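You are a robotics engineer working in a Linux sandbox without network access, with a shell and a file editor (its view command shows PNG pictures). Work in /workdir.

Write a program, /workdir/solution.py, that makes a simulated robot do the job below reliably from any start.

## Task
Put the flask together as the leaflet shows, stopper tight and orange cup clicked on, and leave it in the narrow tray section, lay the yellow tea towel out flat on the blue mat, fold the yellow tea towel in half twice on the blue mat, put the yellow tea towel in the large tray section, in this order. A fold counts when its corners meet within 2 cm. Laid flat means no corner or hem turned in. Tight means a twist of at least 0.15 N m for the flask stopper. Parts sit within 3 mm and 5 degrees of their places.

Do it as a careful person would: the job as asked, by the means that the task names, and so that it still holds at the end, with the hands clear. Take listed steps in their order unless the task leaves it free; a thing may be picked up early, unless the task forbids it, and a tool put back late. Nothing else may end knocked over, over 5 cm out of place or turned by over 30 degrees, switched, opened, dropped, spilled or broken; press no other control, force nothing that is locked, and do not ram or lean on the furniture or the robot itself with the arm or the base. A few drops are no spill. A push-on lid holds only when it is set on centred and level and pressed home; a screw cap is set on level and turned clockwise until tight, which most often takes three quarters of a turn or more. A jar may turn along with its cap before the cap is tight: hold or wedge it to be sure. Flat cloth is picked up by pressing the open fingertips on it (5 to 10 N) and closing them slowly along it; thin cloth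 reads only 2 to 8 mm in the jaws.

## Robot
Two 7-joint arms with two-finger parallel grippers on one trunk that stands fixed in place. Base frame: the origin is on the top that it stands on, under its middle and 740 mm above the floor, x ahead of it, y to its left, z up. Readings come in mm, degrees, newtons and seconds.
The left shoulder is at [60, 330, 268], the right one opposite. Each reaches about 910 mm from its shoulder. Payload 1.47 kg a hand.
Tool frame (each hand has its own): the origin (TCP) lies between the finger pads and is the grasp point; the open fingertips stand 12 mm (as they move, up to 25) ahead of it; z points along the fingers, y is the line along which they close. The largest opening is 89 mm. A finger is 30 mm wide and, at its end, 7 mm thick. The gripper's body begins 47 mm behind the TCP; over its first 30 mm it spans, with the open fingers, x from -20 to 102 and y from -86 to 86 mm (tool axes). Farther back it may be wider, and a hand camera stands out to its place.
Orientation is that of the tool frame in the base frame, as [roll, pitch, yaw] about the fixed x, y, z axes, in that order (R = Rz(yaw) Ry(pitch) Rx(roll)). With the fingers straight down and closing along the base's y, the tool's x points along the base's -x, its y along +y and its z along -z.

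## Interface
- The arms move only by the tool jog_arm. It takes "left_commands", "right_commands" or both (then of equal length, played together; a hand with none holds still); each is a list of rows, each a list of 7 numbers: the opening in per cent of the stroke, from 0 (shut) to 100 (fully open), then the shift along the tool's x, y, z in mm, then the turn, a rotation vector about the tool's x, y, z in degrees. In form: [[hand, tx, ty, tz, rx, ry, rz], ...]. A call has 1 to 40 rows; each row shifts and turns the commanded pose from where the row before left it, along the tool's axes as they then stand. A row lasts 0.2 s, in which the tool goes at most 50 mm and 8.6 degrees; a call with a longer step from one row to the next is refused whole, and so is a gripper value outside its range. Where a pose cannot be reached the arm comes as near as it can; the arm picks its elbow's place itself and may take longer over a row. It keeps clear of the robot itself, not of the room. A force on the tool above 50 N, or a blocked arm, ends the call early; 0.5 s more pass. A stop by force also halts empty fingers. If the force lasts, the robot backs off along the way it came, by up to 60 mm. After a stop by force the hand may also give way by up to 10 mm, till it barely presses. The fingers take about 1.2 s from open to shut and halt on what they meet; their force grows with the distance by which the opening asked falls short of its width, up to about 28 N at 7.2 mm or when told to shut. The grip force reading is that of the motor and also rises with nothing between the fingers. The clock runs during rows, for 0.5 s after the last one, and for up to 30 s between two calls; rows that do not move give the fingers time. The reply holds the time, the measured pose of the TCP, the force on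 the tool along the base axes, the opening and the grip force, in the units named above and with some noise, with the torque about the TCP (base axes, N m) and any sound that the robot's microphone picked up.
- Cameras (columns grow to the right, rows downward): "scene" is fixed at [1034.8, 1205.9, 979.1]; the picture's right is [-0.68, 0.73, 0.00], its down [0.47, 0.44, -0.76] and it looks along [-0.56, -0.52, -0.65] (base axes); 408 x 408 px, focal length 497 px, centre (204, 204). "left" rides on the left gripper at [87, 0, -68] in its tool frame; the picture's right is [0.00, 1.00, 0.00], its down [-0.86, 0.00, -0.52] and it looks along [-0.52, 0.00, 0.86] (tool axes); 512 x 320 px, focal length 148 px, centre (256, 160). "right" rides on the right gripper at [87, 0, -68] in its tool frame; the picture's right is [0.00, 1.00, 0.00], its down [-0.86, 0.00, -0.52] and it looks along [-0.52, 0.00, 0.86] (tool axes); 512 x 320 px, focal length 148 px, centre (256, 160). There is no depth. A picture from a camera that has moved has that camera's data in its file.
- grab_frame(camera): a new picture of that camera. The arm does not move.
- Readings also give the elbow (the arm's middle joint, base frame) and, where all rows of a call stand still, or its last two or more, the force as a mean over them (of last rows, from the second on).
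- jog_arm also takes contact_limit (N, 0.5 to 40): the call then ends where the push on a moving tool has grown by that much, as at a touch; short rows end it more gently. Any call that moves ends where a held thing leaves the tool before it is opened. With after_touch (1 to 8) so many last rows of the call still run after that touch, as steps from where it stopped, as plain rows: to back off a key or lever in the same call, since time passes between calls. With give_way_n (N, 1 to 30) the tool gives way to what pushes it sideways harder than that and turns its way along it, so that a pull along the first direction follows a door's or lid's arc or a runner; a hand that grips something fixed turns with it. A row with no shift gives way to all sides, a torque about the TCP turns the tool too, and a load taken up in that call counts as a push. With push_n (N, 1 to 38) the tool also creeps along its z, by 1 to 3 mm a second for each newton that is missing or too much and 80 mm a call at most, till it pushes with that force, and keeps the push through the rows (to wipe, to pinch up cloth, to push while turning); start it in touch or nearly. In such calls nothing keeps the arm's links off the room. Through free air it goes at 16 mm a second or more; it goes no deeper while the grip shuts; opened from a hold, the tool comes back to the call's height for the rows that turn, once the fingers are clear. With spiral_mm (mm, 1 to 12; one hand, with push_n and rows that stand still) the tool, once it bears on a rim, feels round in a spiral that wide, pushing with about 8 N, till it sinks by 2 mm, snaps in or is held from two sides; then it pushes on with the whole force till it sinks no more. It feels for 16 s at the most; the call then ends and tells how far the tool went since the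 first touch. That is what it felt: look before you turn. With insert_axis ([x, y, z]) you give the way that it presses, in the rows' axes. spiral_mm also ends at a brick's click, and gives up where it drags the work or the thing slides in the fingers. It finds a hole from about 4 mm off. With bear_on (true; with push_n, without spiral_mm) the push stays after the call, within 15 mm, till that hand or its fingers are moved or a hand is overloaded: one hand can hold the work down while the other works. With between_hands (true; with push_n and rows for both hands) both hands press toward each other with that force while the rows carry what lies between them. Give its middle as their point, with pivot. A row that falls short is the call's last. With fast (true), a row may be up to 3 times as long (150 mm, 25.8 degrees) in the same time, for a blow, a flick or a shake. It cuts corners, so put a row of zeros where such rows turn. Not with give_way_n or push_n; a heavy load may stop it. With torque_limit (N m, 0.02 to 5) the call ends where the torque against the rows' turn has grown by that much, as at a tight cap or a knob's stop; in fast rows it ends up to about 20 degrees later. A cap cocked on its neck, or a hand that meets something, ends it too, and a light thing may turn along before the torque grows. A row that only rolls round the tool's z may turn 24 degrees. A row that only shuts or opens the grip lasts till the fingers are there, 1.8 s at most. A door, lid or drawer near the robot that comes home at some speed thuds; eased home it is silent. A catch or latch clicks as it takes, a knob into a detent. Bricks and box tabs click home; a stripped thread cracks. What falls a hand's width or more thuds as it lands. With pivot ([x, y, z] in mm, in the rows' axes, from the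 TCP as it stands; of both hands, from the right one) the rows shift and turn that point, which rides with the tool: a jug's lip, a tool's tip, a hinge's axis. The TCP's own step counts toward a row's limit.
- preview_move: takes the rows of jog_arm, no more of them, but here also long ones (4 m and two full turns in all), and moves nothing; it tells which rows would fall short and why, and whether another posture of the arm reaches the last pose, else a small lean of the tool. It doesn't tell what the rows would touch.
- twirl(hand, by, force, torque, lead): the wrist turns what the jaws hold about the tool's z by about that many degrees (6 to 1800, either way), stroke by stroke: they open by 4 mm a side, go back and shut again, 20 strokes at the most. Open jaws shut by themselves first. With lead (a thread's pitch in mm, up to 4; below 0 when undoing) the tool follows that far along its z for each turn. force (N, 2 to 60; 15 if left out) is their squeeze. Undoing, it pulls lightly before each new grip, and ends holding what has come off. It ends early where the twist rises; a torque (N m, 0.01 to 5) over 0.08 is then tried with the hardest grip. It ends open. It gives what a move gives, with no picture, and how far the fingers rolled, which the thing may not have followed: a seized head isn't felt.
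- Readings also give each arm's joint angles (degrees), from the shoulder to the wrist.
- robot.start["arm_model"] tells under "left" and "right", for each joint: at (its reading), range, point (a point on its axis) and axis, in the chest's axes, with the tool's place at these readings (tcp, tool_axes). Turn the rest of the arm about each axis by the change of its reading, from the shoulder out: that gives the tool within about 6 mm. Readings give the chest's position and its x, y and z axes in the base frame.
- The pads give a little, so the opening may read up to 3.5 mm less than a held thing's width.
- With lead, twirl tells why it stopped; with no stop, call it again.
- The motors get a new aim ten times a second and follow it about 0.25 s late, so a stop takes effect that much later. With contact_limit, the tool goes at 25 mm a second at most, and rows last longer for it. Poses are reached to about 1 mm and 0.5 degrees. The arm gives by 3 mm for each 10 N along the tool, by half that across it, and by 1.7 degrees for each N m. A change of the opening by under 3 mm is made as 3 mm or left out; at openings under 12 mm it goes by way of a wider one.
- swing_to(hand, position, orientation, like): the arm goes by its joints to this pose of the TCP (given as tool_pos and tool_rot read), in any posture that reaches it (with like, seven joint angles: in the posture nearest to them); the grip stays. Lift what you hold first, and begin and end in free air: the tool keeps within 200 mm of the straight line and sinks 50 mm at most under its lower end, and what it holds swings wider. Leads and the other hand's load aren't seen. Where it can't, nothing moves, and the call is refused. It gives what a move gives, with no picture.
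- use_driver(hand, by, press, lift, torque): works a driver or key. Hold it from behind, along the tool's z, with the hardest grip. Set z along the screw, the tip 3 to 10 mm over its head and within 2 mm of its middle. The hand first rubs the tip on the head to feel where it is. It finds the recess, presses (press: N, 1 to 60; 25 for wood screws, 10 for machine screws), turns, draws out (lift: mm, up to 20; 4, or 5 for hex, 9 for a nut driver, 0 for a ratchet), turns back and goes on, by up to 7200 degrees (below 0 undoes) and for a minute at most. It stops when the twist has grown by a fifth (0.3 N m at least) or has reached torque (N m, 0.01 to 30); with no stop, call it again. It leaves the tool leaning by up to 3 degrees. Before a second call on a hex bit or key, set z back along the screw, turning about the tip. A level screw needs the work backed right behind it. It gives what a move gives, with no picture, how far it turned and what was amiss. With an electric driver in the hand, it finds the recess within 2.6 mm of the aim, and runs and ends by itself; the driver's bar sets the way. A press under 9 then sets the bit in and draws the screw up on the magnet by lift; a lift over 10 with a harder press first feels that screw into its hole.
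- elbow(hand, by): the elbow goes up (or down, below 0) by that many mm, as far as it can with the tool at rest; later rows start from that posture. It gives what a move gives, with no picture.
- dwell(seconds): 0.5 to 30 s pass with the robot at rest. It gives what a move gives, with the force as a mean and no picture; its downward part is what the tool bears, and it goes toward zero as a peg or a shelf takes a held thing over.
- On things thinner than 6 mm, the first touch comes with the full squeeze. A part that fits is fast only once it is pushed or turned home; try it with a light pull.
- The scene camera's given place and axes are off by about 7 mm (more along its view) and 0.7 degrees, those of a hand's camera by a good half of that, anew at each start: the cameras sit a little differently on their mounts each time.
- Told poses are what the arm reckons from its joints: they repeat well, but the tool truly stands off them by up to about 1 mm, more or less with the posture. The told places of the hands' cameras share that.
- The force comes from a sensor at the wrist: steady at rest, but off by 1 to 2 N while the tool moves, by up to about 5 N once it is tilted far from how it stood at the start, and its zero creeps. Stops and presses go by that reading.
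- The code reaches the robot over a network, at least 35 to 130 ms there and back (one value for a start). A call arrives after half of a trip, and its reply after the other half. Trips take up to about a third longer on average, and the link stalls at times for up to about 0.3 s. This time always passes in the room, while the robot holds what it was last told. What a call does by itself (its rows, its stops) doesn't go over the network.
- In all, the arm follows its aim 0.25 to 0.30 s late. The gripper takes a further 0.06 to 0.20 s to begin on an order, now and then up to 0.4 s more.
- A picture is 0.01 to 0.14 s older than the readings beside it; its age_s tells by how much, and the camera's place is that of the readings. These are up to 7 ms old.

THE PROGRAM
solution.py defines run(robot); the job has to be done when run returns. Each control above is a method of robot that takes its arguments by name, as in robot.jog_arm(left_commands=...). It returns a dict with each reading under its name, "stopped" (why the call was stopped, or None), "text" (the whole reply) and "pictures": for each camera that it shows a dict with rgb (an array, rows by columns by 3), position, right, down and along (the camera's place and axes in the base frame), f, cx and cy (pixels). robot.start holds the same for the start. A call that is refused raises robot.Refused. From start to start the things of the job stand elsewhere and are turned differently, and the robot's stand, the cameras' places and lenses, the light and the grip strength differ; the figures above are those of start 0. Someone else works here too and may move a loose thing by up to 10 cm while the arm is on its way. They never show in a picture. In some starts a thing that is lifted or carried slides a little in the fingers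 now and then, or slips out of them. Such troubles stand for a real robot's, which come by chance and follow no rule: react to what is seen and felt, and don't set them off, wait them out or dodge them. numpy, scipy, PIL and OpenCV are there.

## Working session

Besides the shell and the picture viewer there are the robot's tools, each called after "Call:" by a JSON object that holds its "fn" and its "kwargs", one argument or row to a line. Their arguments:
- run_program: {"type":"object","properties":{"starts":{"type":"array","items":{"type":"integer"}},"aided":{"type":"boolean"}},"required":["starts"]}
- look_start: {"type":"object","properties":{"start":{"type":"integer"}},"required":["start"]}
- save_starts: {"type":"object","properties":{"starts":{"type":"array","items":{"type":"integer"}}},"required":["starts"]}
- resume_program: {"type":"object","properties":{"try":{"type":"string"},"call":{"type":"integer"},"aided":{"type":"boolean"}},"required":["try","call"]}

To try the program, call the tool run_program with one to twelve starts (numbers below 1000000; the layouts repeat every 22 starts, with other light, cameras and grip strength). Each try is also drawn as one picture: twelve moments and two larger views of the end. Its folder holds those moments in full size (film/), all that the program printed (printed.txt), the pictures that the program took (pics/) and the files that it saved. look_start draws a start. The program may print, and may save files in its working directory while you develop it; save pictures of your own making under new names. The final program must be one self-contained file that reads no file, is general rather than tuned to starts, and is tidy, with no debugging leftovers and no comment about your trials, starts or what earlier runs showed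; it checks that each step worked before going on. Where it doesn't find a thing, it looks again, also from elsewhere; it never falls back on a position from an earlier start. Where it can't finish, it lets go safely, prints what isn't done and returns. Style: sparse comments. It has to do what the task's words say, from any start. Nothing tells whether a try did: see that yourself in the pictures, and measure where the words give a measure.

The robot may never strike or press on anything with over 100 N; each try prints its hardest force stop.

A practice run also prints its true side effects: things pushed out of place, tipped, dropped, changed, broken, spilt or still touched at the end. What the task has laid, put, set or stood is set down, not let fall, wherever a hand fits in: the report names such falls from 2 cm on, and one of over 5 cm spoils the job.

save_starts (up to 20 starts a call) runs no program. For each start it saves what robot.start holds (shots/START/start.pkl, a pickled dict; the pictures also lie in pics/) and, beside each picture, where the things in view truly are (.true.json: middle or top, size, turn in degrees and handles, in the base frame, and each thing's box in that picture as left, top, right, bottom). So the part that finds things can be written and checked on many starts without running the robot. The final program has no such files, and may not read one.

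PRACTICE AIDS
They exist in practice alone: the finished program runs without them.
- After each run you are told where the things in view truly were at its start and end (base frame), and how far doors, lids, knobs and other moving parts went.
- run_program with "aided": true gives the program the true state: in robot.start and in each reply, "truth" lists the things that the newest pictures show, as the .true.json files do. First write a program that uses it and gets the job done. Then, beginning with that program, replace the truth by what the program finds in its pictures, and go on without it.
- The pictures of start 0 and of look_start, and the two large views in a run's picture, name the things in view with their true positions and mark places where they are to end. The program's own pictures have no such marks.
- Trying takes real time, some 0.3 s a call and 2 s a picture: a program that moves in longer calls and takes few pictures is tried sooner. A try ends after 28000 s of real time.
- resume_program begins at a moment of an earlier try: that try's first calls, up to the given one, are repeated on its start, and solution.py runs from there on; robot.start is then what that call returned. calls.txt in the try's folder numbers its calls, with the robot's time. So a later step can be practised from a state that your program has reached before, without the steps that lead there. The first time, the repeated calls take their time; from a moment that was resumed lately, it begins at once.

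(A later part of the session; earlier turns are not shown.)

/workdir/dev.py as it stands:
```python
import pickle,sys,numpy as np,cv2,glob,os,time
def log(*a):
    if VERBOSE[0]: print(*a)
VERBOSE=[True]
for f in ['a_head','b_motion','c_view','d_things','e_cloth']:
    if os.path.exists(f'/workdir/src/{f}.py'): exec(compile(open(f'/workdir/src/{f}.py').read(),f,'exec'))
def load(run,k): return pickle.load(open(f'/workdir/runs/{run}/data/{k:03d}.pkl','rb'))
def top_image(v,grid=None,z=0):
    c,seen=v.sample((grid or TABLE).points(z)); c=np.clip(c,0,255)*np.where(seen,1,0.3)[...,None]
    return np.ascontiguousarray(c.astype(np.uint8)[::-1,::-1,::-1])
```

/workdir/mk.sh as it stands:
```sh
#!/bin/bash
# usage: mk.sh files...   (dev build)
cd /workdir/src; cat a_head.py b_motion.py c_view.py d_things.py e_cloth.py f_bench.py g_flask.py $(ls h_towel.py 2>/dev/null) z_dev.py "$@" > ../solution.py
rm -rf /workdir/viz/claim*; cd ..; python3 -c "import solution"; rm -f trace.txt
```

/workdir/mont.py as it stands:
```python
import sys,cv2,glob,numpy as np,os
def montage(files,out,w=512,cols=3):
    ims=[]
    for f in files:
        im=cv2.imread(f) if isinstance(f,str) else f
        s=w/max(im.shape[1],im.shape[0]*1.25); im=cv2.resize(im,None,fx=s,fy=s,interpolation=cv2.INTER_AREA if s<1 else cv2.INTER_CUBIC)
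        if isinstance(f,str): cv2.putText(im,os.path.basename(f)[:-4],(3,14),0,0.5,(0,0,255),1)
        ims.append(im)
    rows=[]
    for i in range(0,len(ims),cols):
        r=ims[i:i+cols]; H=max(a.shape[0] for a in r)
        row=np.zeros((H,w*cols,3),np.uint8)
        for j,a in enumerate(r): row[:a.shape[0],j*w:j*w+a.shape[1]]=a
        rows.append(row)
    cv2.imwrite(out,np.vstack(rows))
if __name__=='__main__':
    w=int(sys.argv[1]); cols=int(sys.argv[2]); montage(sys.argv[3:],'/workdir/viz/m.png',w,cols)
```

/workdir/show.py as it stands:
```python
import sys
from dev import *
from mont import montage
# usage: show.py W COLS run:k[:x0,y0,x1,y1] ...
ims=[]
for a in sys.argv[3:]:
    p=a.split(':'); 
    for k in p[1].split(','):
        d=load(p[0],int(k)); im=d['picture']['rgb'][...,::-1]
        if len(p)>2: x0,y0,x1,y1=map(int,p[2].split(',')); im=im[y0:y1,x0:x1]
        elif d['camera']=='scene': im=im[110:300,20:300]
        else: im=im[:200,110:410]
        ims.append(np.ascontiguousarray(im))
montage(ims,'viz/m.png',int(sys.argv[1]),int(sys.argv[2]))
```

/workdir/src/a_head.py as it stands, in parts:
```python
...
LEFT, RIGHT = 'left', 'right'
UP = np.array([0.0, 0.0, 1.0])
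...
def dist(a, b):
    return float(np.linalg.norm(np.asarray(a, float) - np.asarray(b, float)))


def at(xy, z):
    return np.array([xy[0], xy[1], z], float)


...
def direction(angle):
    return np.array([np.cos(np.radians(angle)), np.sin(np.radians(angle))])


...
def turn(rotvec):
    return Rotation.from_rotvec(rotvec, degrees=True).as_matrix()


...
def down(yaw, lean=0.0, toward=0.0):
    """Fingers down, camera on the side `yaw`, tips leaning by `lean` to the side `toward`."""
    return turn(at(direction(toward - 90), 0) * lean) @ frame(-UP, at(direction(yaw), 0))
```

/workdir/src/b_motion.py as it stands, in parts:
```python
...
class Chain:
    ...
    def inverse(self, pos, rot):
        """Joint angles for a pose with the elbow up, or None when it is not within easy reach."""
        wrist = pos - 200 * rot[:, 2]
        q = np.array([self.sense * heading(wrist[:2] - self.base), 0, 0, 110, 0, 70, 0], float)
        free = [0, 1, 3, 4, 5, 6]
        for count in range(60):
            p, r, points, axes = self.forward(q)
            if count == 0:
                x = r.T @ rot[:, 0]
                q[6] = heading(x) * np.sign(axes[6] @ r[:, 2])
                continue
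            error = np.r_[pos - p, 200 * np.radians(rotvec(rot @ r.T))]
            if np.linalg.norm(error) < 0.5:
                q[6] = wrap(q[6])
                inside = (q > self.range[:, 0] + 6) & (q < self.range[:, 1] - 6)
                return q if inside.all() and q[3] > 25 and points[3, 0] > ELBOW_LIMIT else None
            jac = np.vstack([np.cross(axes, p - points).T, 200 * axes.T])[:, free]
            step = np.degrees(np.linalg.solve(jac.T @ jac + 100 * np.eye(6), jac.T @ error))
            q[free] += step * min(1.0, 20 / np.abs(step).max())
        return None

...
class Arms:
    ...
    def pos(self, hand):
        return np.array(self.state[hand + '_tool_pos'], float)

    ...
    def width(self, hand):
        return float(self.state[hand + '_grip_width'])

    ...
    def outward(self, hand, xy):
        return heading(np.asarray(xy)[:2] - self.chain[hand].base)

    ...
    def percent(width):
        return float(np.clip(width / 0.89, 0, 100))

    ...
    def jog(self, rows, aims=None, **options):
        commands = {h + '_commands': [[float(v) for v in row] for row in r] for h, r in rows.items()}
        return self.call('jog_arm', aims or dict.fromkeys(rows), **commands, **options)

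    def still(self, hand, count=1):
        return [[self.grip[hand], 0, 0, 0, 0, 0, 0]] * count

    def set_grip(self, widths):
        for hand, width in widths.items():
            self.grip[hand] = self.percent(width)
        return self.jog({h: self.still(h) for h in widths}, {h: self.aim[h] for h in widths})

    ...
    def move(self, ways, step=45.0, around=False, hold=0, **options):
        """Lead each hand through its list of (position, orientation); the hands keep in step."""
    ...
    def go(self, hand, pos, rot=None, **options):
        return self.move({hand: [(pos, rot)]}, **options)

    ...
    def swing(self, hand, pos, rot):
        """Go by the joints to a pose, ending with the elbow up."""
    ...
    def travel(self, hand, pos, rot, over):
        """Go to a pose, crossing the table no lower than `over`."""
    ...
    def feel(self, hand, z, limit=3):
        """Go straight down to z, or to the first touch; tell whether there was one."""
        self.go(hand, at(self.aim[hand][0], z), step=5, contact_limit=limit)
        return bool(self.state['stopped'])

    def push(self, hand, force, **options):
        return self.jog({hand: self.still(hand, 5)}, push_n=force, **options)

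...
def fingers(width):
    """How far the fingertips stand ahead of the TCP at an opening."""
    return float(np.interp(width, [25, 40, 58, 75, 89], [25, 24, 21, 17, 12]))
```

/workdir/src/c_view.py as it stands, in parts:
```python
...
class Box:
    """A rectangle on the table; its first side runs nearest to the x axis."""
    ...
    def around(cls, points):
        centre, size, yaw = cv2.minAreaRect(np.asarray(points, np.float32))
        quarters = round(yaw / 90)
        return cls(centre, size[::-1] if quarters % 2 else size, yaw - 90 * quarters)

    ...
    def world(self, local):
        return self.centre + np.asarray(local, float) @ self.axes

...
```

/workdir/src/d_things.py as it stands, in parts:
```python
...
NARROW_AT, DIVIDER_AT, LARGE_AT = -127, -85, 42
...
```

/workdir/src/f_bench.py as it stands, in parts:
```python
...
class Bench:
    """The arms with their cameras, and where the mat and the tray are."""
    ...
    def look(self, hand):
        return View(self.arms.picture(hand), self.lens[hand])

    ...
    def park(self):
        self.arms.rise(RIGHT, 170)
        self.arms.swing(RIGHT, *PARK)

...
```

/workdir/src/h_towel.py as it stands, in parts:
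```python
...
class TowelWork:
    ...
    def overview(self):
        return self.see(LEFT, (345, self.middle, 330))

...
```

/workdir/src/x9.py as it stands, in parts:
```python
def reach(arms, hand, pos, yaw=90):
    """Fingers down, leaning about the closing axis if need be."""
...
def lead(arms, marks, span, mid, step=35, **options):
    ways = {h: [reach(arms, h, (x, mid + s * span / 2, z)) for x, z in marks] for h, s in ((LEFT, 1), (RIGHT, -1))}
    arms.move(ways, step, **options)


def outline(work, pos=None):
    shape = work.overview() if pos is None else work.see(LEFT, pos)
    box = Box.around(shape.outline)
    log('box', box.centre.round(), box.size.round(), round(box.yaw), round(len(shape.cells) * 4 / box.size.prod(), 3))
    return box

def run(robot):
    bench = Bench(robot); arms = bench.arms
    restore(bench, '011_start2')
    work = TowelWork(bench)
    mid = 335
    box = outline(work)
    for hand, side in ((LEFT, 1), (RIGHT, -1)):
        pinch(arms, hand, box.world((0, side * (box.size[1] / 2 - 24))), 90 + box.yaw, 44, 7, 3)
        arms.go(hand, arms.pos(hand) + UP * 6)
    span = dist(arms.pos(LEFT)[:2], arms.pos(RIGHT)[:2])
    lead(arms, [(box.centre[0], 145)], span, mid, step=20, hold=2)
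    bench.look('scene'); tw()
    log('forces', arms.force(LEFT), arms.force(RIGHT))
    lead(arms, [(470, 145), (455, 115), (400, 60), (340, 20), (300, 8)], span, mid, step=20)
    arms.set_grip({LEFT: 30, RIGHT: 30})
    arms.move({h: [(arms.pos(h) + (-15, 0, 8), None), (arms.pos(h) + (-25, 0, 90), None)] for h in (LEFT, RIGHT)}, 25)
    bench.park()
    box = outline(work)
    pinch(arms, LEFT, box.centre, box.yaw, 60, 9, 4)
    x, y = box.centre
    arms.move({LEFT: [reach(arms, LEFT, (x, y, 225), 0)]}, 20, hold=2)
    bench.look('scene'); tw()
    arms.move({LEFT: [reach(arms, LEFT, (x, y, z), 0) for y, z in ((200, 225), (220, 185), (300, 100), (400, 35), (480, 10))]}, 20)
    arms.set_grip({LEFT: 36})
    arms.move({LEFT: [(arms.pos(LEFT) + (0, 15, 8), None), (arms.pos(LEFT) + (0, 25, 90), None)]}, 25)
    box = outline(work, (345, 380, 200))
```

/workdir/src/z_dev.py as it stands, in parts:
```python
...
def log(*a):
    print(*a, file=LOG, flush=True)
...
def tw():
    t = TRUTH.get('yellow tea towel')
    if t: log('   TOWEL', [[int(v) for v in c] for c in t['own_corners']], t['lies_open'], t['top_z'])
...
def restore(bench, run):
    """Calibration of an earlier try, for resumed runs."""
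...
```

Call:
{"fn": "resume_program", "kwargs": {
  "try": "011_start2",
  "call": 20
}}

```text
start 2: the program ran to its end; ended at 82 s after 30 calls; force stops 0; side effects: none; picture: runs/015_start2/film.png
truly, at the start (base frame, mm): narrow tray section top [130.0, 823.0, 6.0], turned 86.0 degrees; flask body middle [106.0, 649.0, 68.0], turned -89.0 degrees; tea strainer middle [500.0, 694.0, 21.0], turned 52.0 degrees; white cup middle [308.0, 642.0, 20.0], turned 81.0 degrees; flask stopper middle [429.0, 644.0, 16.0], turned 40.0 degrees; orange cup middle [199.0, 641.0, 26.0], turned -113.0 degrees; yellow tea towel middle [230.0, 400.0, 20.0], its own corners [[256.0, 375.0, 2.0], [186.0, 320.0, 2.0], [237.0, 408.0, 27.0], [278.0, 554.0, 2.0]], 26% lying open; blue mat top [267.0, 327.0, 1.0], turned 90.0 degrees; large tray section top [299.0, 812.0, 6.0], turned 86.0 degrees; flask leaflet middle [-73.0, 646.0, 133.0], turned 91.0 degrees; picnic tray middle [257.0, 815.0, 14.0], turned 86.0 degrees; green shorts middle [281.0, -72.0, 30.0], its own corners (two of the hem, then the upper outer ends) [[232.0, -30.0, 1.0], [252.0, -138.0, 1.0], [270.0, -158.0, 35.0], [178.0, -68.0, 2.0]], the middle of its top edge [308.0, -154.0, 49.0], 23% lying open
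truly, at the end (base frame, mm): narrow tray section top [130.0, 823.0, 6.0], turned 86.0 degrees; flask body middle [106.0, 649.0, 68.0], turned -89.0 degrees; tea strainer middle [500.0, 694.0, 21.0], turned 52.0 degrees; white cup middle [308.0, 642.0, 20.0], turned 81.0 degrees; flask stopper middle [429.0, 644.0, 16.0], turned 40.0 degrees; orange cup middle [199.0, 641.0, 26.0], turned -113.0 degrees; yellow tea towel middle [230.0, 400.0, 20.0], its own corners [[256.0, 375.0, 2.0], [186.0, 320.0, 2.0], [237.0, 408.0, 27.0], [278.0, 554.0, 2.0]], 26% lying open; blue mat top [267.0, 327.0, 1.0], turned 90.0 degrees; large tray section top [299.0, 812.0, 6.0], turned 86.0 degrees; green shorts middle [281.0, -72.0, 30.0], its own corners (two of the hem, then the upper outer ends) [[232.0, -30.0, 1.0], [252.0, -138.0, 1.0], [270.0, -158.0, 35.0], [178.0, -68.0, 2.0]], the middle of its top edge [308.0, -154.0, 49.0], 23% lying open
```

```bash
cd /workdir && grep -E "^gap" runs/015_start2/trace.txt | cut -c1-330; grep "swing_to" runs/015_start2/trace.txt | cut -c1-200; python3 show.py 420 3 015_start2:1,2,3:40,40,300,280
```

```text
gap 0 200 158 True [459.8 200.  110. ] [301.9 200.  110.2] 
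gap 0 200 138 True [440.3 200.2 110.2] [301.9 200.  110.2] 
gap 0 200 123 True [424.8 200.2 110.5] [301.9 200.  110.2] 
gap 0 200 110 True [413.3 199.7 109.6] [301.4 200.2 110.1] 
gap 0 200 98 False [410.3 200.1 110.1] [300.1 199.2 110.3] ['chest position: [-0.0, -0.0, 267.8]', 'chest axes: [[1.0, 0.0, 0.0], [0.0, 1.0, 0.0], [0.0, 0.0, 1.0]]', "stopped in row 1 (right hand): the force on the tool changed by as much as was asked (hand on the other arm); the commanded pose now lies on the row's line, as far
gap 10 200 158 True [459.7 199.8 109.8] [302.1 199.7 109.8] 
gap 10 200 138 True [439.8 200.3 111. ] [302.1 199.7 109.8] 
gap 10 200 123 True [425.3 200.2 110.7] [302.1 199.7 109.8] 
gap 10 200 110 True [412.3 200.3 110.5] [302.1 199.7 109.8] 
gap 10 200 98 True [399.7 200.1 110.6] [302.1 199.7 109.8] 
gap 10 200 88 True [394.8 198.  110.3] [300.2 199.2 109.3] 
gap 10 200 78 False [391.6 198.9 109.9] [298.3 199.2 108.8] ['chest position: [-0.0, -0.0, 267.8]', 'chest axes: [[1.0, 0.0, 0.0], [0.0, 1.0, 0.0], [0.0, 0.0, 1.0]]', "stopped in row 1 (right hand): the force on the tool changed by as much as was asked (hand on the other arm); the commanded pose now lies on the row's line, as fa
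gap 0 289 158 False [461.4 266.5 109.7] [301.8 288.8 110.2] ["right joints allow a turn about the tool's z of: [120.0, -230.0]", 'chest position: [-0.0, -0.0, 267.8]', 'chest axes: [[1.0, 0.0, 0.0], [0.0, 1.0, 0.0], [0.0, 0.0, 1.0]]']
gap 0 289 138 False [454.7 269.7 109.4] [301.8 288.7 110.2] ["right joints allow a turn about the tool's z of: [120.0, -240.0]", 'chest position: [-0.0, -0.0, 267.8]', 'chest axes: [[1.0, 0.0, 0.0], [0.0, 1.0, 0.0], [0.0, 0.0, 1.0]]']
gap 0 289 123 True [425.  289.6 110.7] [301.8 288.8 110.2] 
gap 0 289 110 True [413.2 288.2 109.9] [301.3 288.8 110. ] 
gap 0 289 98 False [411.1 288.  109.8] [300.2 288.6 109.6] ['chest position: [-0.0, -0.0, 267.8]', 'chest axes: [[1.0, 0.0, 0.0], [0.0, 1.0, 0.0], [0.0, 0.0, 1.0]]', "stopped in row 1 (right hand): the force on the tool changed by as much as was asked (hand on the other arm); the commanded pose now lies on the row's line, as far
  [34.3|34] swing_to  L p[301.6,200.0,109.9] r[180,0,-168] F[0.2,0.1,0.0] M0.0 w50.0 g0 q[28,-29,0,165,0,44,-140] 
  [36.2|36] swing_to  R p[470.3,70.4,110.0] r[-180,0,0] F[0.4,0.4,0.2] M0.01 w50.0 g0 q[45,27,-1,101,0,52,44] 
  [50.5|49] swing_to  L p[302.1,199.8,109.7] r[180,0,-168] F[0.1,0.1,-0.1] M0.0 w50.0 g0 q[28,-28,0,165,0,44,-140] 
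  [52.6|50] swing_to  R p[470.0,70.5,110.0] r[180,10,0] F[-0.1,0.3,-0.1] M0.02 w50.0 g0 q[41,32,1,91,7,64,39] 
  [68.4|65] swing_to  L p[301.7,289.1,110.4] r[-180,0,-168] F[0.4,0.0,0.1] M0.0 w50.0 g0 q[11,-37,-2,170,-1,47,-158] 
  [69.5|65] swing_to  R p[469.4,158.2,109.7] r[-180,0,0] F[-0.2,0.3,0.2] M0.01 w50.0 g0 q[50,39,0,81,0,60,50] 
```

View /workdir/viz/m.png

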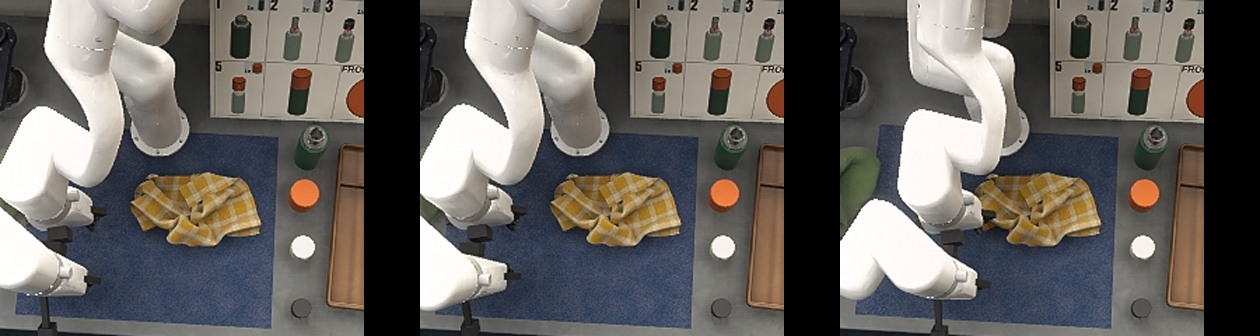

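```bash
cd /workdir && python3 - <<'E'
s=open('src/x9.py').read()
s=s[:s.index('def run(robot)')]
open('src/x11.py','w').write(s+'''
def tip(pos, rot):
    return np.asarray(pos, float) - rot[:, 2] * 25, rot

def pinch_all(arms, poses, opening, force, rows=3):
    arms.move({h: [(p + UP * 22, r)] for h, (p, r) in poses.items()}, hold=1)
    arms.move({h: [(p, r)] for h, (p, r) in poses.items()}, step=5, contact_limit=4)
    arms.jog({h: arms.still(h, 5) for h in poses}, push_n=force)
    g = arms.percent(opening)
    arms.grip.update(dict.fromkeys(poses, 0.0))
    arms.jog({h: [[g * (1 - (i + 1) / rows), 0, 0, 0, 0, 0, 0] for i in range(rows)] for h in poses}, push_n=force)
    log('pinch', [(arms.width(h), arms.pos(h)) for h in poses])

def fold1(bench, work):
    arms = bench.arms
    box = outline(work)
    poses = {}
    for hand, side in ((LEFT, 1), (RIGHT, -1)):
        poses[hand] = reach(arms, hand, at(box.world((0, side * (box.size[1] / 2 - 22))), 6), 90 + box.yaw)
        arms.grip[hand] = arms.percent(44)
        arms.travel(hand, poses[hand][0] + UP * 80, poses[hand][1], over=110)
    pinch_all(arms, poses, 44, 7)
    span = dist(arms.pos(LEFT)[:2], arms.pos(RIGHT)[:2])
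    lead(arms, [(box.centre[0], 145)], span, box.centre[1], step=25)
    lead(arms, [(470, 145), (455, 115), (400, 60), (340, 20), (297, 8)], span + 4, 288, step=20)
    arms.set_grip({LEFT: 30, RIGHT: 30})
    arms.move({h: [(arms.pos(h) + (-15, 0, 8), None), (arms.pos(h) + (-25, 0, 90), None)] for h in (LEFT, RIGHT)}, 25)
    bench.park()

def duo(arms, xy, yaw, z, lean=0):
    out = {}
    for hand, side in ((LEFT, -1), (RIGHT, 1)):
        p = at(np.add(xy, side * 61 * direction(yaw)), z)
        tilt = turn(at(direction(yaw), 0) * lean)
        rot = down(yaw, -3, yaw) if hand == RIGHT else down(max(yaw + 180, arms.outward(LEFT, p) + 194))
        out[hand] = tip(p, tilt @ rot)
    return out

def fold2(bench, work):
    arms = bench.arms
    shape = work.overview()
    box = Box.around(shape.outline)
    local = box.local(shape.cells)
    band = local[np.abs(local[:, 1]) < 25, 0]
    centre = box.world(((band.min() + band.max()) / 2, 0))
    log('box', box.centre.round(), box.size.round(), round(box.yaw), centre, np.ptp(band))
    poses = duo(arms, centre, box.yaw, 8)
    arms.grip.update(dict.fromkeys(poses, arms.percent(50)))
    arms.travel(LEFT, poses[LEFT][0] + UP * 60, poses[LEFT][1], over=110)
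    arms.swing(RIGHT, poses[RIGHT][0] + (40, -130, 60), poses[RIGHT][1])
    arms.move({RIGHT: [(poses[RIGHT][0] + (8, -60, 60), None), (poses[RIGHT][0] + (0, 0, 60), None)]})
    pinch_all(arms, poses, 50, 8)
    x, y = centre
    def along(marks, step=20, **options):
        ways = [duo(arms, (x, y), 0, z, lean) for y, z, lean in marks]
        arms.move({h: [w[h] for w in ways] for h in (LEFT, RIGHT)}, step, **options)
    along([(y, 110, 0), (y - 60, 200, 0), (y - 110, 232, 0), (70, 232, 0)], hold=2)
    bench.look('scene'); tw()
    along([(95, 195, 0), (170, 110, 0), (250, 45, 5), (315, 14, 10)])
    arms.set_grip({LEFT: 36, RIGHT: 36})
    arms.move({h: [(arms.pos(h) + (0, 12, 10), None), (arms.pos(h) + (0, 12, 70), None)] for h in (LEFT, RIGHT)}, 25)
    arms.go(RIGHT, arms.pos(RIGHT) + (30, -170, 30))
    bench.park()

def stow(bench, work):
    arms = bench.arms
    box = outline(work, (350, 210, 200))
    yaw = 90 + box.yaw
    arms.grip[LEFT] = 100
    p, r = down_pose = at(box.centre, 26), down(yaw)
    arms.travel(LEFT, p + UP * 60, r, over=110)
    pinch_all(arms, {LEFT: (p, r)}, 89, 9, 4)
    arms.go(LEFT, at(box.centre, 130), step=20, hold=2)
    bench.look('scene'); tw()
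    goal = bench.tray.world((LARGE_AT, 0))
    arms.move({LEFT: [(at(box.centre, 190), None), (at(goal, 190), down(bench.tray.yaw))]}, 25, around=True)
    bench.look('scene'); tw()
    arms.go(LEFT, at(goal, 50), step=15)
    arms.feel(LEFT, 30, 3)
    arms.push(LEFT, 5)
    arms.jog({LEFT: [[g, 0, 0, 0, 0, 0, 0] for g in (40, 60, 80, 100)]}, push_n=5)
    arms.grip[LEFT] = 100
    arms.go(LEFT, at(goal, 190))
    bench.look(LEFT); tw()

def run(robot):
    bench = Bench(robot); arms = bench.arms
    restore(bench, '011_start2')
    work = TowelWork(bench)
    fold1(bench, work)
    fold2(bench, work)
    stow(bench, work)
''')
E
./mk.sh x11.py
```

```text
(no output)
```

Call:
{"fn": "resume_program", "kwargs": {
  "try": "012_start2",
  "call": 87,
  "aided": true
}}

```text
start 2: the program ran to its end; ended at 267 s after 51 calls; force stops 0; side effects: none; picture: runs/016_start2/film.png
truly, at the start (base frame, mm): narrow tray section top [130.0, 823.0, 6.0], turned 86.0 degrees; flask body middle [106.0, 649.0, 68.0], turned -89.0 degrees; tea strainer middle [500.0, 694.0, 21.0], turned 52.0 degrees; white cup middle [308.0, 642.0, 20.0], turned 81.0 degrees; flask stopper middle [429.0, 644.0, 16.0], turned 40.0 degrees; orange cup middle [199.0, 641.0, 26.0], turned -113.0 degrees; yellow tea towel middle [230.0, 400.0, 20.0], its own corners [[256.0, 375.0, 2.0], [186.0, 320.0, 2.0], [237.0, 408.0, 27.0], [278.0, 554.0, 2.0]], 26% lying open; blue mat top [267.0, 327.0, 1.0], turned 90.0 degrees; large tray section top [299.0, 812.0, 6.0], turned 86.0 degrees; flask leaflet middle [-73.0, 646.0, 133.0], turned 91.0 degrees; picnic tray middle [257.0, 815.0, 14.0], turned 86.0 degrees; green shorts middle [281.0, -72.0, 30.0], its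 own corners (two of the hem, then the upper outer ends) [[232.0, -30.0, 1.0], [252.0, -138.0, 1.0], [270.0, -158.0, 35.0], [178.0, -68.0, 2.0]], the middle of its top edge [308.0, -154.0, 49.0], 23% lying open
truly, at the end (base frame, mm): narrow tray section top [130.0, 823.0, 6.0], turned 86.0 degrees; flask body middle [106.0, 649.0, 68.0], turned -89.0 degrees; tea strainer middle [500.0, 694.0, 21.0], turned 52.0 degrees; white cup middle [308.0, 642.0, 20.0], turned 81.0 degrees; flask stopper middle [427.0, 646.0, 16.0], turned 38.0 degrees; orange cup middle [199.0, 641.0, 26.0], turned -113.0 degrees; yellow tea towel middle [292.0, 800.0, 22.0], its own corners [[215.0, 717.0, 9.0], [217.0, 734.0, 7.0], [225.0, 802.0, 20.0], [295.0, 717.0, 7.0]], 19% lying open; blue mat top [267.0, 327.0, 1.0], turned 90.0 degrees; large tray section top [299.0, 812.0, 6.0], turned 86.0 degrees; picnic tray middle [257.0, 815.0, 14.0], turned 86.0 degrees; green shorts middle [281.0, -72.0, 30.0], its own corners (two of the hem, then the upper outer ends) [[232.0, -30.0, 1.0], [252.0, -138.0, 1.0], [270.0, -158.0, 35.0], [178.0, -68.0, 2.0]], the middle of its top edge [308.0, -154.0, 49.0], 23% lying open; long divider middle [172.0, 1161.0, 27.0], turned 180.0 degrees; flask leaflet middle [-73.0, 646.0, 133.0], turned 91.0 degrees; folded beige shorts middle [286.0, -433.0, 24.0], turned 91.0 degrees; short divider middle [172.0, 1193.0, 27.0], turned -180.0 degrees; folded blue shorts middle [294.0, -430.0, 8.0], turned 89.0 degrees
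```

```bash
cd /workdir; grep -E "^(VARIANT|pinch|length|span|flaps|box|forces)|TOWEL|PIC|stopped" runs/016_start2/trace.txt | cut -c1-260; python3 show.py 420 3 016_start2:2,3,4,5 016_start2:6:150,100,408,330 016_start2:7
```

```text
  PIC 1 left
   TOWEL [[450, 124, 4], [158, 134, 2], [180, 541, 2], [446, 560, 6]] 0.97 19.0
box [303. 344.] [303. 442.] 0 0.964
pinch [(2.7, array([304.4, 543.9,  27.1])), (2.7, array([301.5, 147.3,  27.2]))]
  PIC 2 left
   TOWEL [[428, 70, 22], [420, 77, 18], [407, 495, 18], [427, 498, 30]] 0.5 30.0
box [358. 283.] [162. 456.] -1 [361.99722296 282.79820272] 152.67362174536868
pinch [(6.5, array([302.7, 283.5,  27.5])), (4.8, array([424.8, 284. ,  28.3]))]
  PIC 3 scene
   TOWEL [[427, 124, 14], [414, 111, 16], [407, 456, 13], [422, 443, 7]] 0.39 116.0
  PIC 4 left
   TOWEL [[431, 117, 2], [418, 111, 2], [406, 179, 2], [429, 194, 2]] 0.25 42.0
box [351. 223.] [170. 226.] 0 0.913
pinch [(7.7, array([352.7, 222.1,  31.1]))]
  PIC 5 scene
   TOWEL [[428, 176, 55], [421, 155, 62], [382, 158, 25], [428, 195, 2]] 0.16 141.0
  PIC 6 scene
   TOWEL [[252, 739, 114], [230, 745, 122], [232, 807, 83], [296, 718, 7]] 0.15 207.0
  [261.0|287] jog_arm {'contact_limit': 3} L p[297.5,813.5,49.4] r[-180,0,-4] F[-0.1,0.6,1.8] M0.04 w7.1 g23 q[-31,33,-36,111,26,44,-85] ["stopped in row 3 (left hand): the force on the tool changed by as much as was asked; the commanded pose now lies on the r
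  PIC 7 left
   TOWEL [[215, 717, 9], [217, 734, 7], [225, 802, 20], [295, 717, 7]] 0.19 58.0
```

View /workdir/viz/m.png

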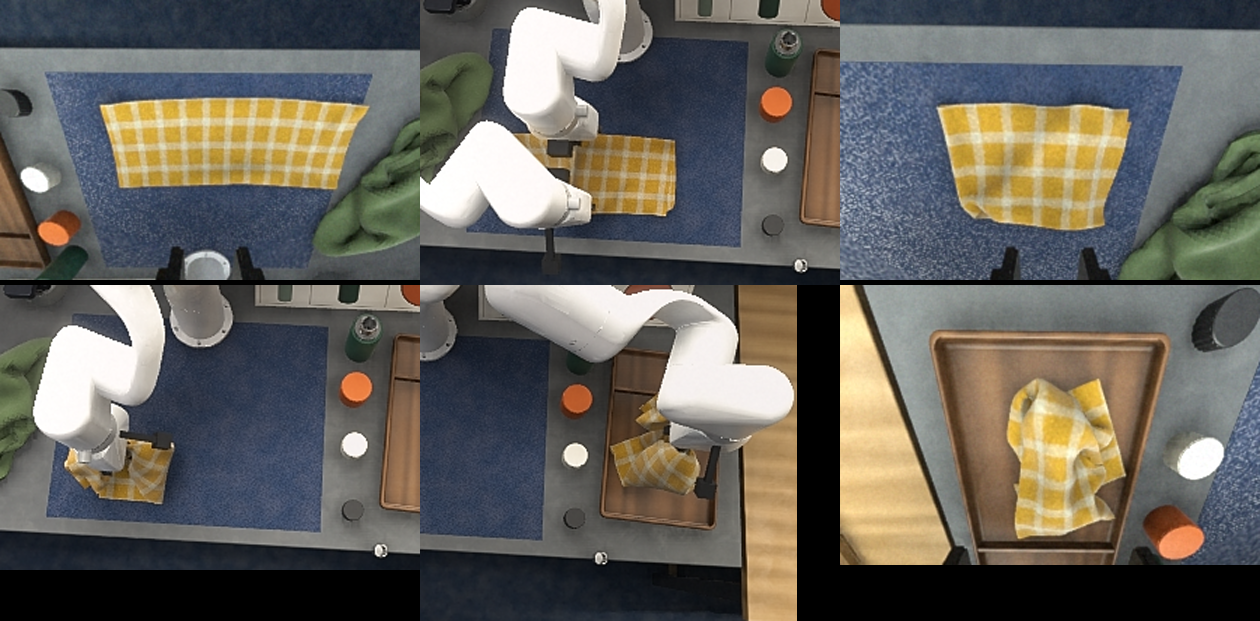

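```bash
cd /workdir && sed -n '/PIC 2/,/PIC 4/p' runs/016_start2/trace.txt | cut -c1-420 | tail -n +4
```

```text
  [199.1|80] swing_to  L p[301.4,283.7,109.8] r[180,0,-177] F[0.5,0.3,0.0] M0.0 w29.6 g0 q[12,-37,-1,170,-1,47,-165] 
  [200.1|82] jog_arm  L p[300.7,283.6,92.7] r[180,0,-177] F[0.2,0.2,-0.2] M0.0 w49.6 g0 q[12,-33,-2,171,-1,42,-165] 
  [202.2|84] swing_to  R p[465.0,151.9,92.7] r[180,3,-1] F[0.0,0.9,-0.1] M0.01 w29.9 g0 q[50,41,-1,81,3,60,48] 
  [203.6|85] jog_arm  R p[423.7,281.4,93.2] r[180,3,-1] F[0.0,0.7,0.2] M0.0 w50.0 g0 q[58,68,0,32,2,81,59] 
  [204.7|86] jog_arm  L p[300.9,283.7,55.3] r[180,0,-177] F[0.4,0.4,0.0] M0.0 w49.6 g0 q[12,-24,-2,173,-2,31,-164] R p[424.4,282.2,55.2] r[-180,3,-1] F[-0.1,0.7,0.3] M0.01 w50.0 g0 q[58,69,1,37,2,76,59] 
  [206.3|90] jog_arm {'contact_limit': 4} L p[301.1,284.0,33.1] r[180,0,-177] F[-0.1,0.5,0.1] M0.01 w49.6 g0 q[13,-17,-2,174,-2,24,-164] R p[423.9,281.9,32.6] r[-180,3,-1] F[0.0,0.8,0.2] M0.0 w50.0 g0 q[58,70,1,38,2,73,58] 
  [207.9|96] jog_arm {'push_n': 8} L p[301.6,283.5,25.3] r[180,0,-177] F[-2.6,0.7,11.0] M0.01 w50.8 g2 q[13,-15,-2,174,-2,21,-164] R p[424.3,282.3,26.5] r[-180,3,-1] F[-1.0,-1.1,7.7] M-0.01 w50.3 g2 q[58,70,0,39,2,72,59] 
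  [215.3|133] jog_arm {'push_n': 8} L p[302.7,283.5,27.5] r[180,0,-177] F[-2.5,4.5,16.8] M-0.02 w6.5 g24 q[13,-15,-3,174,-2,21,-164] R p[424.8,284.0,28.3] r[-180,3,-1] F[0.5,0.4,7.2] M0.0 w4.8 g4 q[58,71,0,38,2,72,59] 
pinch [(6.5, array([302.7, 283.5,  27.5])), (4.8, array([424.8, 284. ,  28.3]))]
  [217.2|143] jog_arm  L p[300.4,283.2,131.8] r[-180,0,-177] F[1.5,0.4,-0.8] M-0.01 w2.0 g11 q[14,-40,-3,168,-2,53,-165] R p[422.4,280.7,111.8] r[180,3,0] F[-1.5,1.1,1.0] M0.0 w2.4 g28 q[58,70,1,25,1,86,58] ['right hand out of reach, approached as far as the arm can: row 6 (row 6: the arm is stretched; short by 17.0 mm and 0.0 degrees)']
  PIC 3 scene
   TOWEL [[427, 124, 14], [414, 111, 16], [407, 456, 13], [422, 443, 7]] 0.39 116.0
  [223.4|170] jog_arm  L p[300.2,311.2,39.1] r[170,2,-170] F[1.2,-0.4,0.4] M-0.01 w2.4 g12 q[2,-19,9,173,-14,28,-147] R p[423.7,310.7,39.1] r[-170,3,1] F[-1.1,0.4,1.2] M0.01 w2.4 g28 q[56,65,5,50,3,58,56] 
  [224.8|174] jog_arm  L p[300.6,311.1,39.3] r[170,2,-170] F[0.1,0.5,-0.1] M0.0 w36.0 g0 q[2,-19,9,173,-15,29,-146] R p[424.1,309.5,38.4] r[-170,3,1] F[-0.1,1.1,0.1] M0.01 w35.5 g0 q[56,65,5,50,3,58,56] 
  [226.3|177] jog_arm  L p[299.9,322.5,110.0] r[170,2,-169] F[0.3,0.4,-0.2] M0.0 w36.0 g0 q[5,-37,6,170,-9,49,-154] R p[424.1,321.2,108.0] r[-170,3,1] F[0.7,1.2,0.3] M0.02 w35.5 g0 q[57,66,5,37,3,70,57] 
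  [228.5|179] jog_arm  R p[453.9,151.5,138.7] r[-170,3,1] F[-0.2,0.9,0.2] M0.01 w35.5 g0 q[43,30,6,93,7,52,44] 
  [229.3|180] jog_arm  R p[454.4,151.5,169.7] r[-170,3,1] F[-0.1,0.3,-0.3] M0.0 w35.2 g0 q[43,28,6,90,7,56,44] 
  [231.2|181] swing_to  R p[330.3,-120.0,299.7] r[-180,0,50] F[0.0,1.0,0.1] M0.01 w35.5 g0 q[39,-27,-1,131,0,76,-12] 
  [232.0|182] jog_arm  L p[300.2,322.8,130.2] r[170,2,-170] F[0.1,0.3,-0.2] M-0.01 w36.4 g0 q[5,-40,5,168,-9,54,-155] 
  [236.2|185] swing_to  L p[350.2,210.1,199.5] r[180,0,0] F[0.4,0.4,-0.1] M-0.01 w36.0 g0 q[22,-29,1,149,0,60,22] 
  PIC 4 left
```

```bash
cd /workdir && sed -i 's/inside.all() and q\[3\] > 25 and/inside.all() and q[3] > 30 and/' src/b_motion.py && python3 - <<'E'
s=open('src/x11.py').read()
s=s.replace("along([(y, 110, 0), (y - 60, 200, 0), (y - 110, 232, 0), (70, 232, 0)], hold=2)","along([(y - 12, 60, 0), (y - 40, 130, 0), (y - 75, 200, 0), (y - 115, 232, 0), (70, 232, 0)], hold=2)")
a=s.index('def stow'); b=s.index('def run(robot)')
s=s[:a]+'''def stow(bench, work):
    arms = bench.arms
    box = outline(work, (350, 210, 200))
    yaw = 90 + box.yaw
    arms.grip[LEFT] = arms.percent(48)
    spot = box.world((0, box.size[1] / 2 - 12))
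    p, r = at(spot, 38), down(yaw)
    arms.travel(LEFT, p + UP * 60, r, over=110)
    pinch_all(arms, {LEFT: (p, r)}, 48, 9, 4)
    arms.move({LEFT: [(at(spot, 90), None), (at(spot + (0, 60), 260), None)]}, 20, hold=2)
    bench.look('scene'); tw()
    tray = bench.tray
    def mark(x, z): return at(tray.world((LARGE_AT + x, 0)), z + 25), down(tray.yaw)
    arms.move({LEFT: [(at((350, 600), 290), down(45)), mark(-60, 265)]}, 25, hold=3)
    arms.move({LEFT: [mark(-105, 240)]}, 10, hold=3)
    bench.look('scene'); tw()
    arms.move({LEFT: [mark(-90, 215), mark(-30, 140), mark(40, 70), mark(100, 22)]}, 20)
    arms.feel(LEFT, 34, 3)
    arms.set_grip({LEFT: 48})
    arms.move({LEFT: [mark(100, 60), mark(0, 180)]})
    bench.look(LEFT); tw()

'''+s[b:]
s=s.replace("    fold1(bench, work)\n    fold2(bench, work)\n","    fold2(bench, work)\n")
open('src/x11.py','w').write(s)
E
./mk.sh x11.py; grep -n grab_frame runs/016_start2/calls.txt | tail -7
```

```text
89:89 164.8 s grab_frame
104:104 195.0 s grab_frame
114:114 217.3 s grab_frame
123:123 236.3 s grab_frame
130:130 249.6 s grab_frame
132:132 257.3 s grab_frame
138:138 267.3 s grab_frame
```

Call:
{"fn": "resume_program", "kwargs": {
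  "try": "016_start2",
  "call": 104,
  "aided": true
}}

```text
start 2: the program ran to its end; ended at 269 s after 37 calls; force stops 0; side effects: none; picture: runs/017_start2/film.png
truly, at the start (base frame, mm): narrow tray section top [130.0, 823.0, 6.0], turned 86.0 degrees; flask body middle [106.0, 649.0, 68.0], turned -89.0 degrees; tea strainer middle [500.0, 694.0, 21.0], turned 52.0 degrees; white cup middle [308.0, 642.0, 20.0], turned 81.0 degrees; flask stopper middle [429.0, 644.0, 16.0], turned 40.0 degrees; orange cup middle [199.0, 641.0, 26.0], turned -113.0 degrees; yellow tea towel middle [230.0, 400.0, 20.0], its own corners [[256.0, 375.0, 2.0], [186.0, 320.0, 2.0], [237.0, 408.0, 27.0], [278.0, 554.0, 2.0]], 26% lying open; blue mat top [267.0, 327.0, 1.0], turned 90.0 degrees; large tray section top [299.0, 812.0, 6.0], turned 86.0 degrees; flask leaflet middle [-73.0, 646.0, 133.0], turned 91.0 degrees; picnic tray middle [257.0, 815.0, 14.0], turned 86.0 degrees; green shorts middle [281.0, -72.0, 30.0], its own corners (two of the hem, then the upper outer ends) [[232.0, -30.0, 1.0], [252.0, -138.0, 1.0], [270.0, -158.0, 35.0], [178.0, -68.0, 2.0]], the middle of its top edge [308.0, -154.0, 49.0], 23% lying open
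truly, at the end (base frame, mm): narrow tray section top [130.0, 823.0, 6.0], turned 86.0 degrees; flask body middle [106.0, 649.0, 68.0], turned -89.0 degrees; tea strainer middle [500.0, 694.0, 21.0], turned 52.0 degrees; white cup middle [308.0, 642.0, 20.0], turned 81.0 degrees; flask stopper middle [429.0, 644.0, 16.0], turned 40.0 degrees; orange cup middle [199.0, 641.0, 26.0], turned -113.0 degrees; yellow tea towel middle [294.0, 816.0, 28.0], its own corners [[210.0, 794.0, 7.0], [195.0, 820.0, 7.0], [274.0, 783.0, 11.0], [249.0, 787.0, 7.0]], 19% lying open; blue mat top [267.0, 327.0, 1.0], turned 90.0 degrees; picnic tray middle [257.0, 815.0, 14.0], turned 86.0 degrees; green shorts middle [281.0, -72.0, 30.0], its own corners (two of the hem, then the upper outer ends) [[232.0, -30.0, 1.0], [252.0, -138.0, 1.0], [270.0, -158.0, 35.0], [178.0, -68.0, 2.0]], the middle of its top edge [308.0, -154.0, 49.0], 23% lying open; long divider middle [172.0, 1161.0, 27.0], turned 180.0 degrees; flask leaflet middle [-73.0, 646.0, 133.0], turned 91.0 degrees; folded beige shorts middle [286.0, -433.0, 24.0], turned 91.0 degrees; short divider middle [172.0, 1193.0, 27.0], turned -180.0 degrees; folded blue shorts middle [294.0, -430.0, 8.0], turned 89.0 degrees
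```

```bash
cd /workdir; grep -E "^(VARIANT|pinch|length|span|flaps|box|forces)|TOWEL|PIC|stopped|reach" runs/017_start2/trace.txt | cut -c1-200; python3 show.py 420 3 017_start2:2,3,4 017_start2:5:150,100,408,330 017_start2:6
```

```text
  PIC 1 left
   TOWEL [[428, 70, 22], [420, 77, 18], [407, 495, 18], [427, 498, 30]] 0.5 30.0
box [358. 284.] [162. 458.] -1 [362.01098184 283.79800863] 152.67362174536868
pinch [(2.4, array([301.3, 284.7,  27.1])), (5.3, array([424.8, 285.2,  28.6]))]
  PIC 2 scene
   TOWEL [[419, 57, 23], [338, 74, 2], [371, 101, 7], [417, 78, 25]] 0.08 243.0
  PIC 3 left
   TOWEL [[434, 116, 5], [342, 97, 2], [368, 137, 4], [424, 125, 2]] 0.28 34.0
box [343. 210.] [186. 256.] -1 0.842
pinch [(8.0, array([346.9, 325.4,  27.7]))]
  PIC 4 scene
   TOWEL [[366, 310, 40], [341, 302, 2], [335, 356, 2], [386, 322, 19]] 0.11 245.0
  PIC 5 scene
   TOWEL [[165, 784, 46], [194, 815, 11], [261, 786, 17], [190, 799, 13]] 0.13 253.0
  [265.4|286] jog_arm {'contact_limit': 3} L p[400.5,806.1,36.5] r[180,0,-4] F[0.3,0.5,0.9] M0.0 w2.0 g9 q[-20,45,-41,98,36,52,-80] ["stopped in row 3 (left hand): the force on the tool changed by as 
  PIC 6 left
   TOWEL [[210, 794, 7], [195, 820, 7], [274, 783, 11], [249, 787, 7]] 0.19 72.0
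```

View /workdir/viz/m.png

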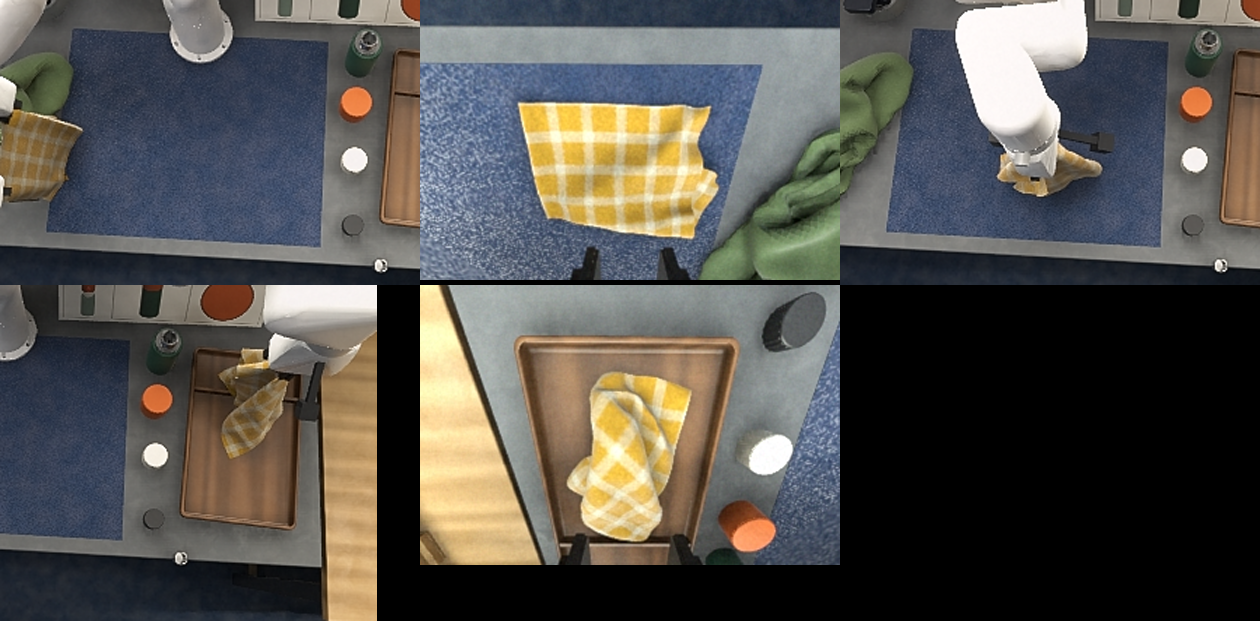

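```bash
cd /workdir && sed -n '/width 11.6/,/PIC 5/p' runs/014_start2/trace.txt | cut -c1-150 | head -6;  sed -n '/^pinch \[(7.7/,/PIC 7/p' runs/016_start2/trace.txt | cut -c1-130 | grep jog; python3 - <<'E'
s=open('src/x11.py').read()
s=s[:s.index('def run(robot)')]
open('src/x12.py','w').write(s+'''
def run(robot):
    bench = Bench(robot); arms = bench.arms
    restore(bench, '011_start2')
    for y, opening, force, rows in ((290, 85, 9, 6), (160, 60, 20, 4), (410, 60, 4, 4), (290, 60, 10, 12)):
        p, r = at((420 if y == 290 else 416, y), 8 + fingers(opening)), down(0)
        arms.grip[LEFT] = arms.percent(opening)
        arms.travel(LEFT, p + UP * 60, r, over=110)
        pinch_all(arms, {LEFT: (p, r)}, opening, force, rows)
        arms.go(LEFT, p + UP * 25, step=10, hold=3)
        w = arms.width(LEFT)
        arms.go(LEFT, p + UP * 55, step=10, hold=3)
        log('pinch lifted', y, opening, force, w, arms.width(LEFT), arms.state['left_grasp_force'])
        bench.look('scene'); tw()
        arms.go(LEFT, at(p, 34), step=15)
        arms.push(LEFT, 5)
        arms.jog({LEFT: [[arms.percent(opening) * g, 0, 0, 0, 0, 0, 0] for g in (0.3, 0.6, 1)]}, push_n=5)
        arms.grip[LEFT] = arms.percent(opening)
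        arms.go(LEFT, at(p, 120))
''')
E
./mk.sh x12.py
```

```text
pinch left [361. 331.] -1 60 9 4 width 11.6 c1@214 3.9
  [223.4|251] jog_arm  L p[359.6,330.8,245.9] r[180,0,0] F[0.2,0.2,-0.5] M0.0 w11.2 g26 q[0,-35,0,145,0,70,0] 
  PIC 4 scene
   TOWEL [[413, 303, 27], [319, 257, 5], [361, 407, 19], [408, 356, 13]] 0.12 237.0
  [229.5|279] jog_arm  L p[360.2,481.7,35.5] r[-180,0,0] F[0.1,0.0,0.1] M0.01 w11.2 g26 q[-13,-1,-13,156,-1,25,-26] 
  [230.8|283] jog_arm  L p[360.4,481.2,35.5] r[-180,0,0] F[0.3,0.3,0.0] M0.0 w36.4 g0 q[-13,-1,-13,156,-1,25,-26] 
  [249.6|233] jog_arm  L p[349.4,224.0,126.0] r[180,0,90] F[0.1,0.2,-0.6] M0.02 w7.1 g23 q[17,-23,3,158,2,45,108] 
  [257.2|269] jog_arm  L p[298.4,812.3,191.4] r[-180,0,-3] F[0.5,0.4,-1.0] M0.06 w7.1 g23 q[-24,20,-44,104,15,62,-78] 
  [259.9|282] jog_arm  L p[298.0,812.8,52.0] r[-180,0,-4] F[0.3,0.3,0.7] M0.05 w7.1 g23 q[-31,32,-36,111,26,44,-85] 
  [261.0|287] jog_arm {'contact_limit': 3} L p[297.5,813.5,49.4] r[-180,0,-4] F[-0.1,0.6,1.8] M0.04 w7.1 g23 q[-31,33,-36,111,26,4
  [262.6|294] jog_arm {'push_n': 5} L p[297.5,813.6,48.3] r[-180,0,-4] F[-0.4,1.1,4.4] M0.04 w7.1 g24 q[-31,33,-35,112,26,44,-85] 
  [265.8|305] jog_arm {'push_n': 5} L p[298.1,812.2,30.1] r[-180,0,-4] F[0.2,0.3,0.1] M-0.01 w88.7 g0 q[-32,35,-34,111,28,42,-86] 
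  [267.2|308] jog_arm  L p[299.6,812.7,190.1] r[-180,0,-4] F[0.1,0.1,-0.6] M0.0 w88.7 g0 q[-27,19,-41,104,14,62,-77] 
```

Call:
{"fn": "resume_program", "kwargs": {
  "try": "016_start2",
  "call": 104,
  "aided": true
}}

```text
start 2: the program ran to its end; ended at 296 s after 52 calls; force stops 0; side effects: none; picture: runs/018_start2/film.png
truly, at the start (base frame, mm): narrow tray section top [130.0, 823.0, 6.0], turned 86.0 degrees; flask body middle [106.0, 649.0, 68.0], turned -89.0 degrees; tea strainer middle [500.0, 694.0, 21.0], turned 52.0 degrees; white cup middle [308.0, 642.0, 20.0], turned 81.0 degrees; flask stopper middle [429.0, 644.0, 16.0], turned 40.0 degrees; orange cup middle [199.0, 641.0, 26.0], turned -113.0 degrees; yellow tea towel middle [230.0, 400.0, 20.0], its own corners [[256.0, 375.0, 2.0], [186.0, 320.0, 2.0], [237.0, 408.0, 27.0], [278.0, 554.0, 2.0]], 26% lying open; blue mat top [267.0, 327.0, 1.0], turned 90.0 degrees; large tray section top [299.0, 812.0, 6.0], turned 86.0 degrees; flask leaflet middle [-73.0, 646.0, 133.0], turned 91.0 degrees; picnic tray middle [257.0, 815.0, 14.0], turned 86.0 degrees; green shorts middle [281.0, -72.0, 30.0], its own corners (two of the hem, then the upper outer ends) [[232.0, -30.0, 1.0], [252.0, -138.0, 1.0], [270.0, -158.0, 35.0], [178.0, -68.0, 2.0]], the middle of its top edge [308.0, -154.0, 49.0], 23% lying open
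truly, at the end (base frame, mm): narrow tray section top [130.0, 823.0, 6.0], turned 86.0 degrees; flask body middle [106.0, 649.0, 68.0], turned -89.0 degrees; tea strainer middle [500.0, 694.0, 21.0], turned 52.0 degrees; white cup middle [308.0, 642.0, 20.0], turned 81.0 degrees; flask stopper middle [429.0, 644.0, 16.0], turned 40.0 degrees; orange cup middle [199.0, 641.0, 26.0], turned -113.0 degrees; yellow tea towel middle [384.0, 286.0, 9.0], its own corners [[484.0, 165.0, 4.0], [456.0, 125.0, 9.0], [439.0, 454.0, 18.0], [477.0, 427.0, 2.0]], 42% lying open; blue mat top [267.0, 327.0, 1.0], turned 90.0 degrees; large tray section top [299.0, 812.0, 6.0], turned 86.0 degrees; green shorts middle [281.0, -72.0, 30.0], its own corners (two of the hem, then the upper outer ends) [[232.0, -30.0, 1.0], [252.0, -138.0, 1.0], [270.0, -158.0, 35.0], [178.0, -68.0, 2.0]], the middle of its top edge [308.0, -154.0, 49.0], 23% lying open; folded beige shorts middle [286.0, -433.0, 24.0], turned 91.0 degrees; folded blue shorts middle [294.0, -430.0, 8.0], turned 89.0 degrees
```

```bash
cd /workdir; grep -E "^(VARIANT|pinch|length|span|flaps|box|forces)|TOWEL|PIC|stopped|reach" runs/018_start2/trace.txt | cut -c1-200; python3 show.py 600 2 018_start2:1,2,3,4:50,180,250,290
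```

```text
pinch [(4.1, array([423.1, 290.1,  27.9]))]
pinch lifted 290 85 9 4.1 4.1 28.1
  PIC 1 scene
   TOWEL [[476, 126, 7], [449, 107, 12], [435, 473, 17], [474, 434, 4]] 0.44 85.0
pinch [(4.1, array([421.7, 156.6,  27.7]))]
pinch lifted 160 60 20 2.7 2.7 6.6
  PIC 2 scene
   TOWEL [[471, 137, 70], [451, 108, 8], [434, 473, 17], [474, 434, 3]] 0.42 85.0
pinch [(2.4, array([417.3, 410.9,  28.4]))]
pinch lifted 410 60 4 2.4 2.4 28.0
  PIC 3 scene
   TOWEL [[481, 149, 2], [451, 108, 9], [433, 465, 20], [459, 438, 57]] 0.43 84.0
pinch [(6.8, array([423.4, 290.1,  27.8]))]
pinch lifted 290 60 10 6.5 6.5 6.1
  PIC 4 scene
   TOWEL [[484, 163, 7], [456, 125, 9], [440, 454, 18], [477, 427, 2]] 0.41 87.0
```

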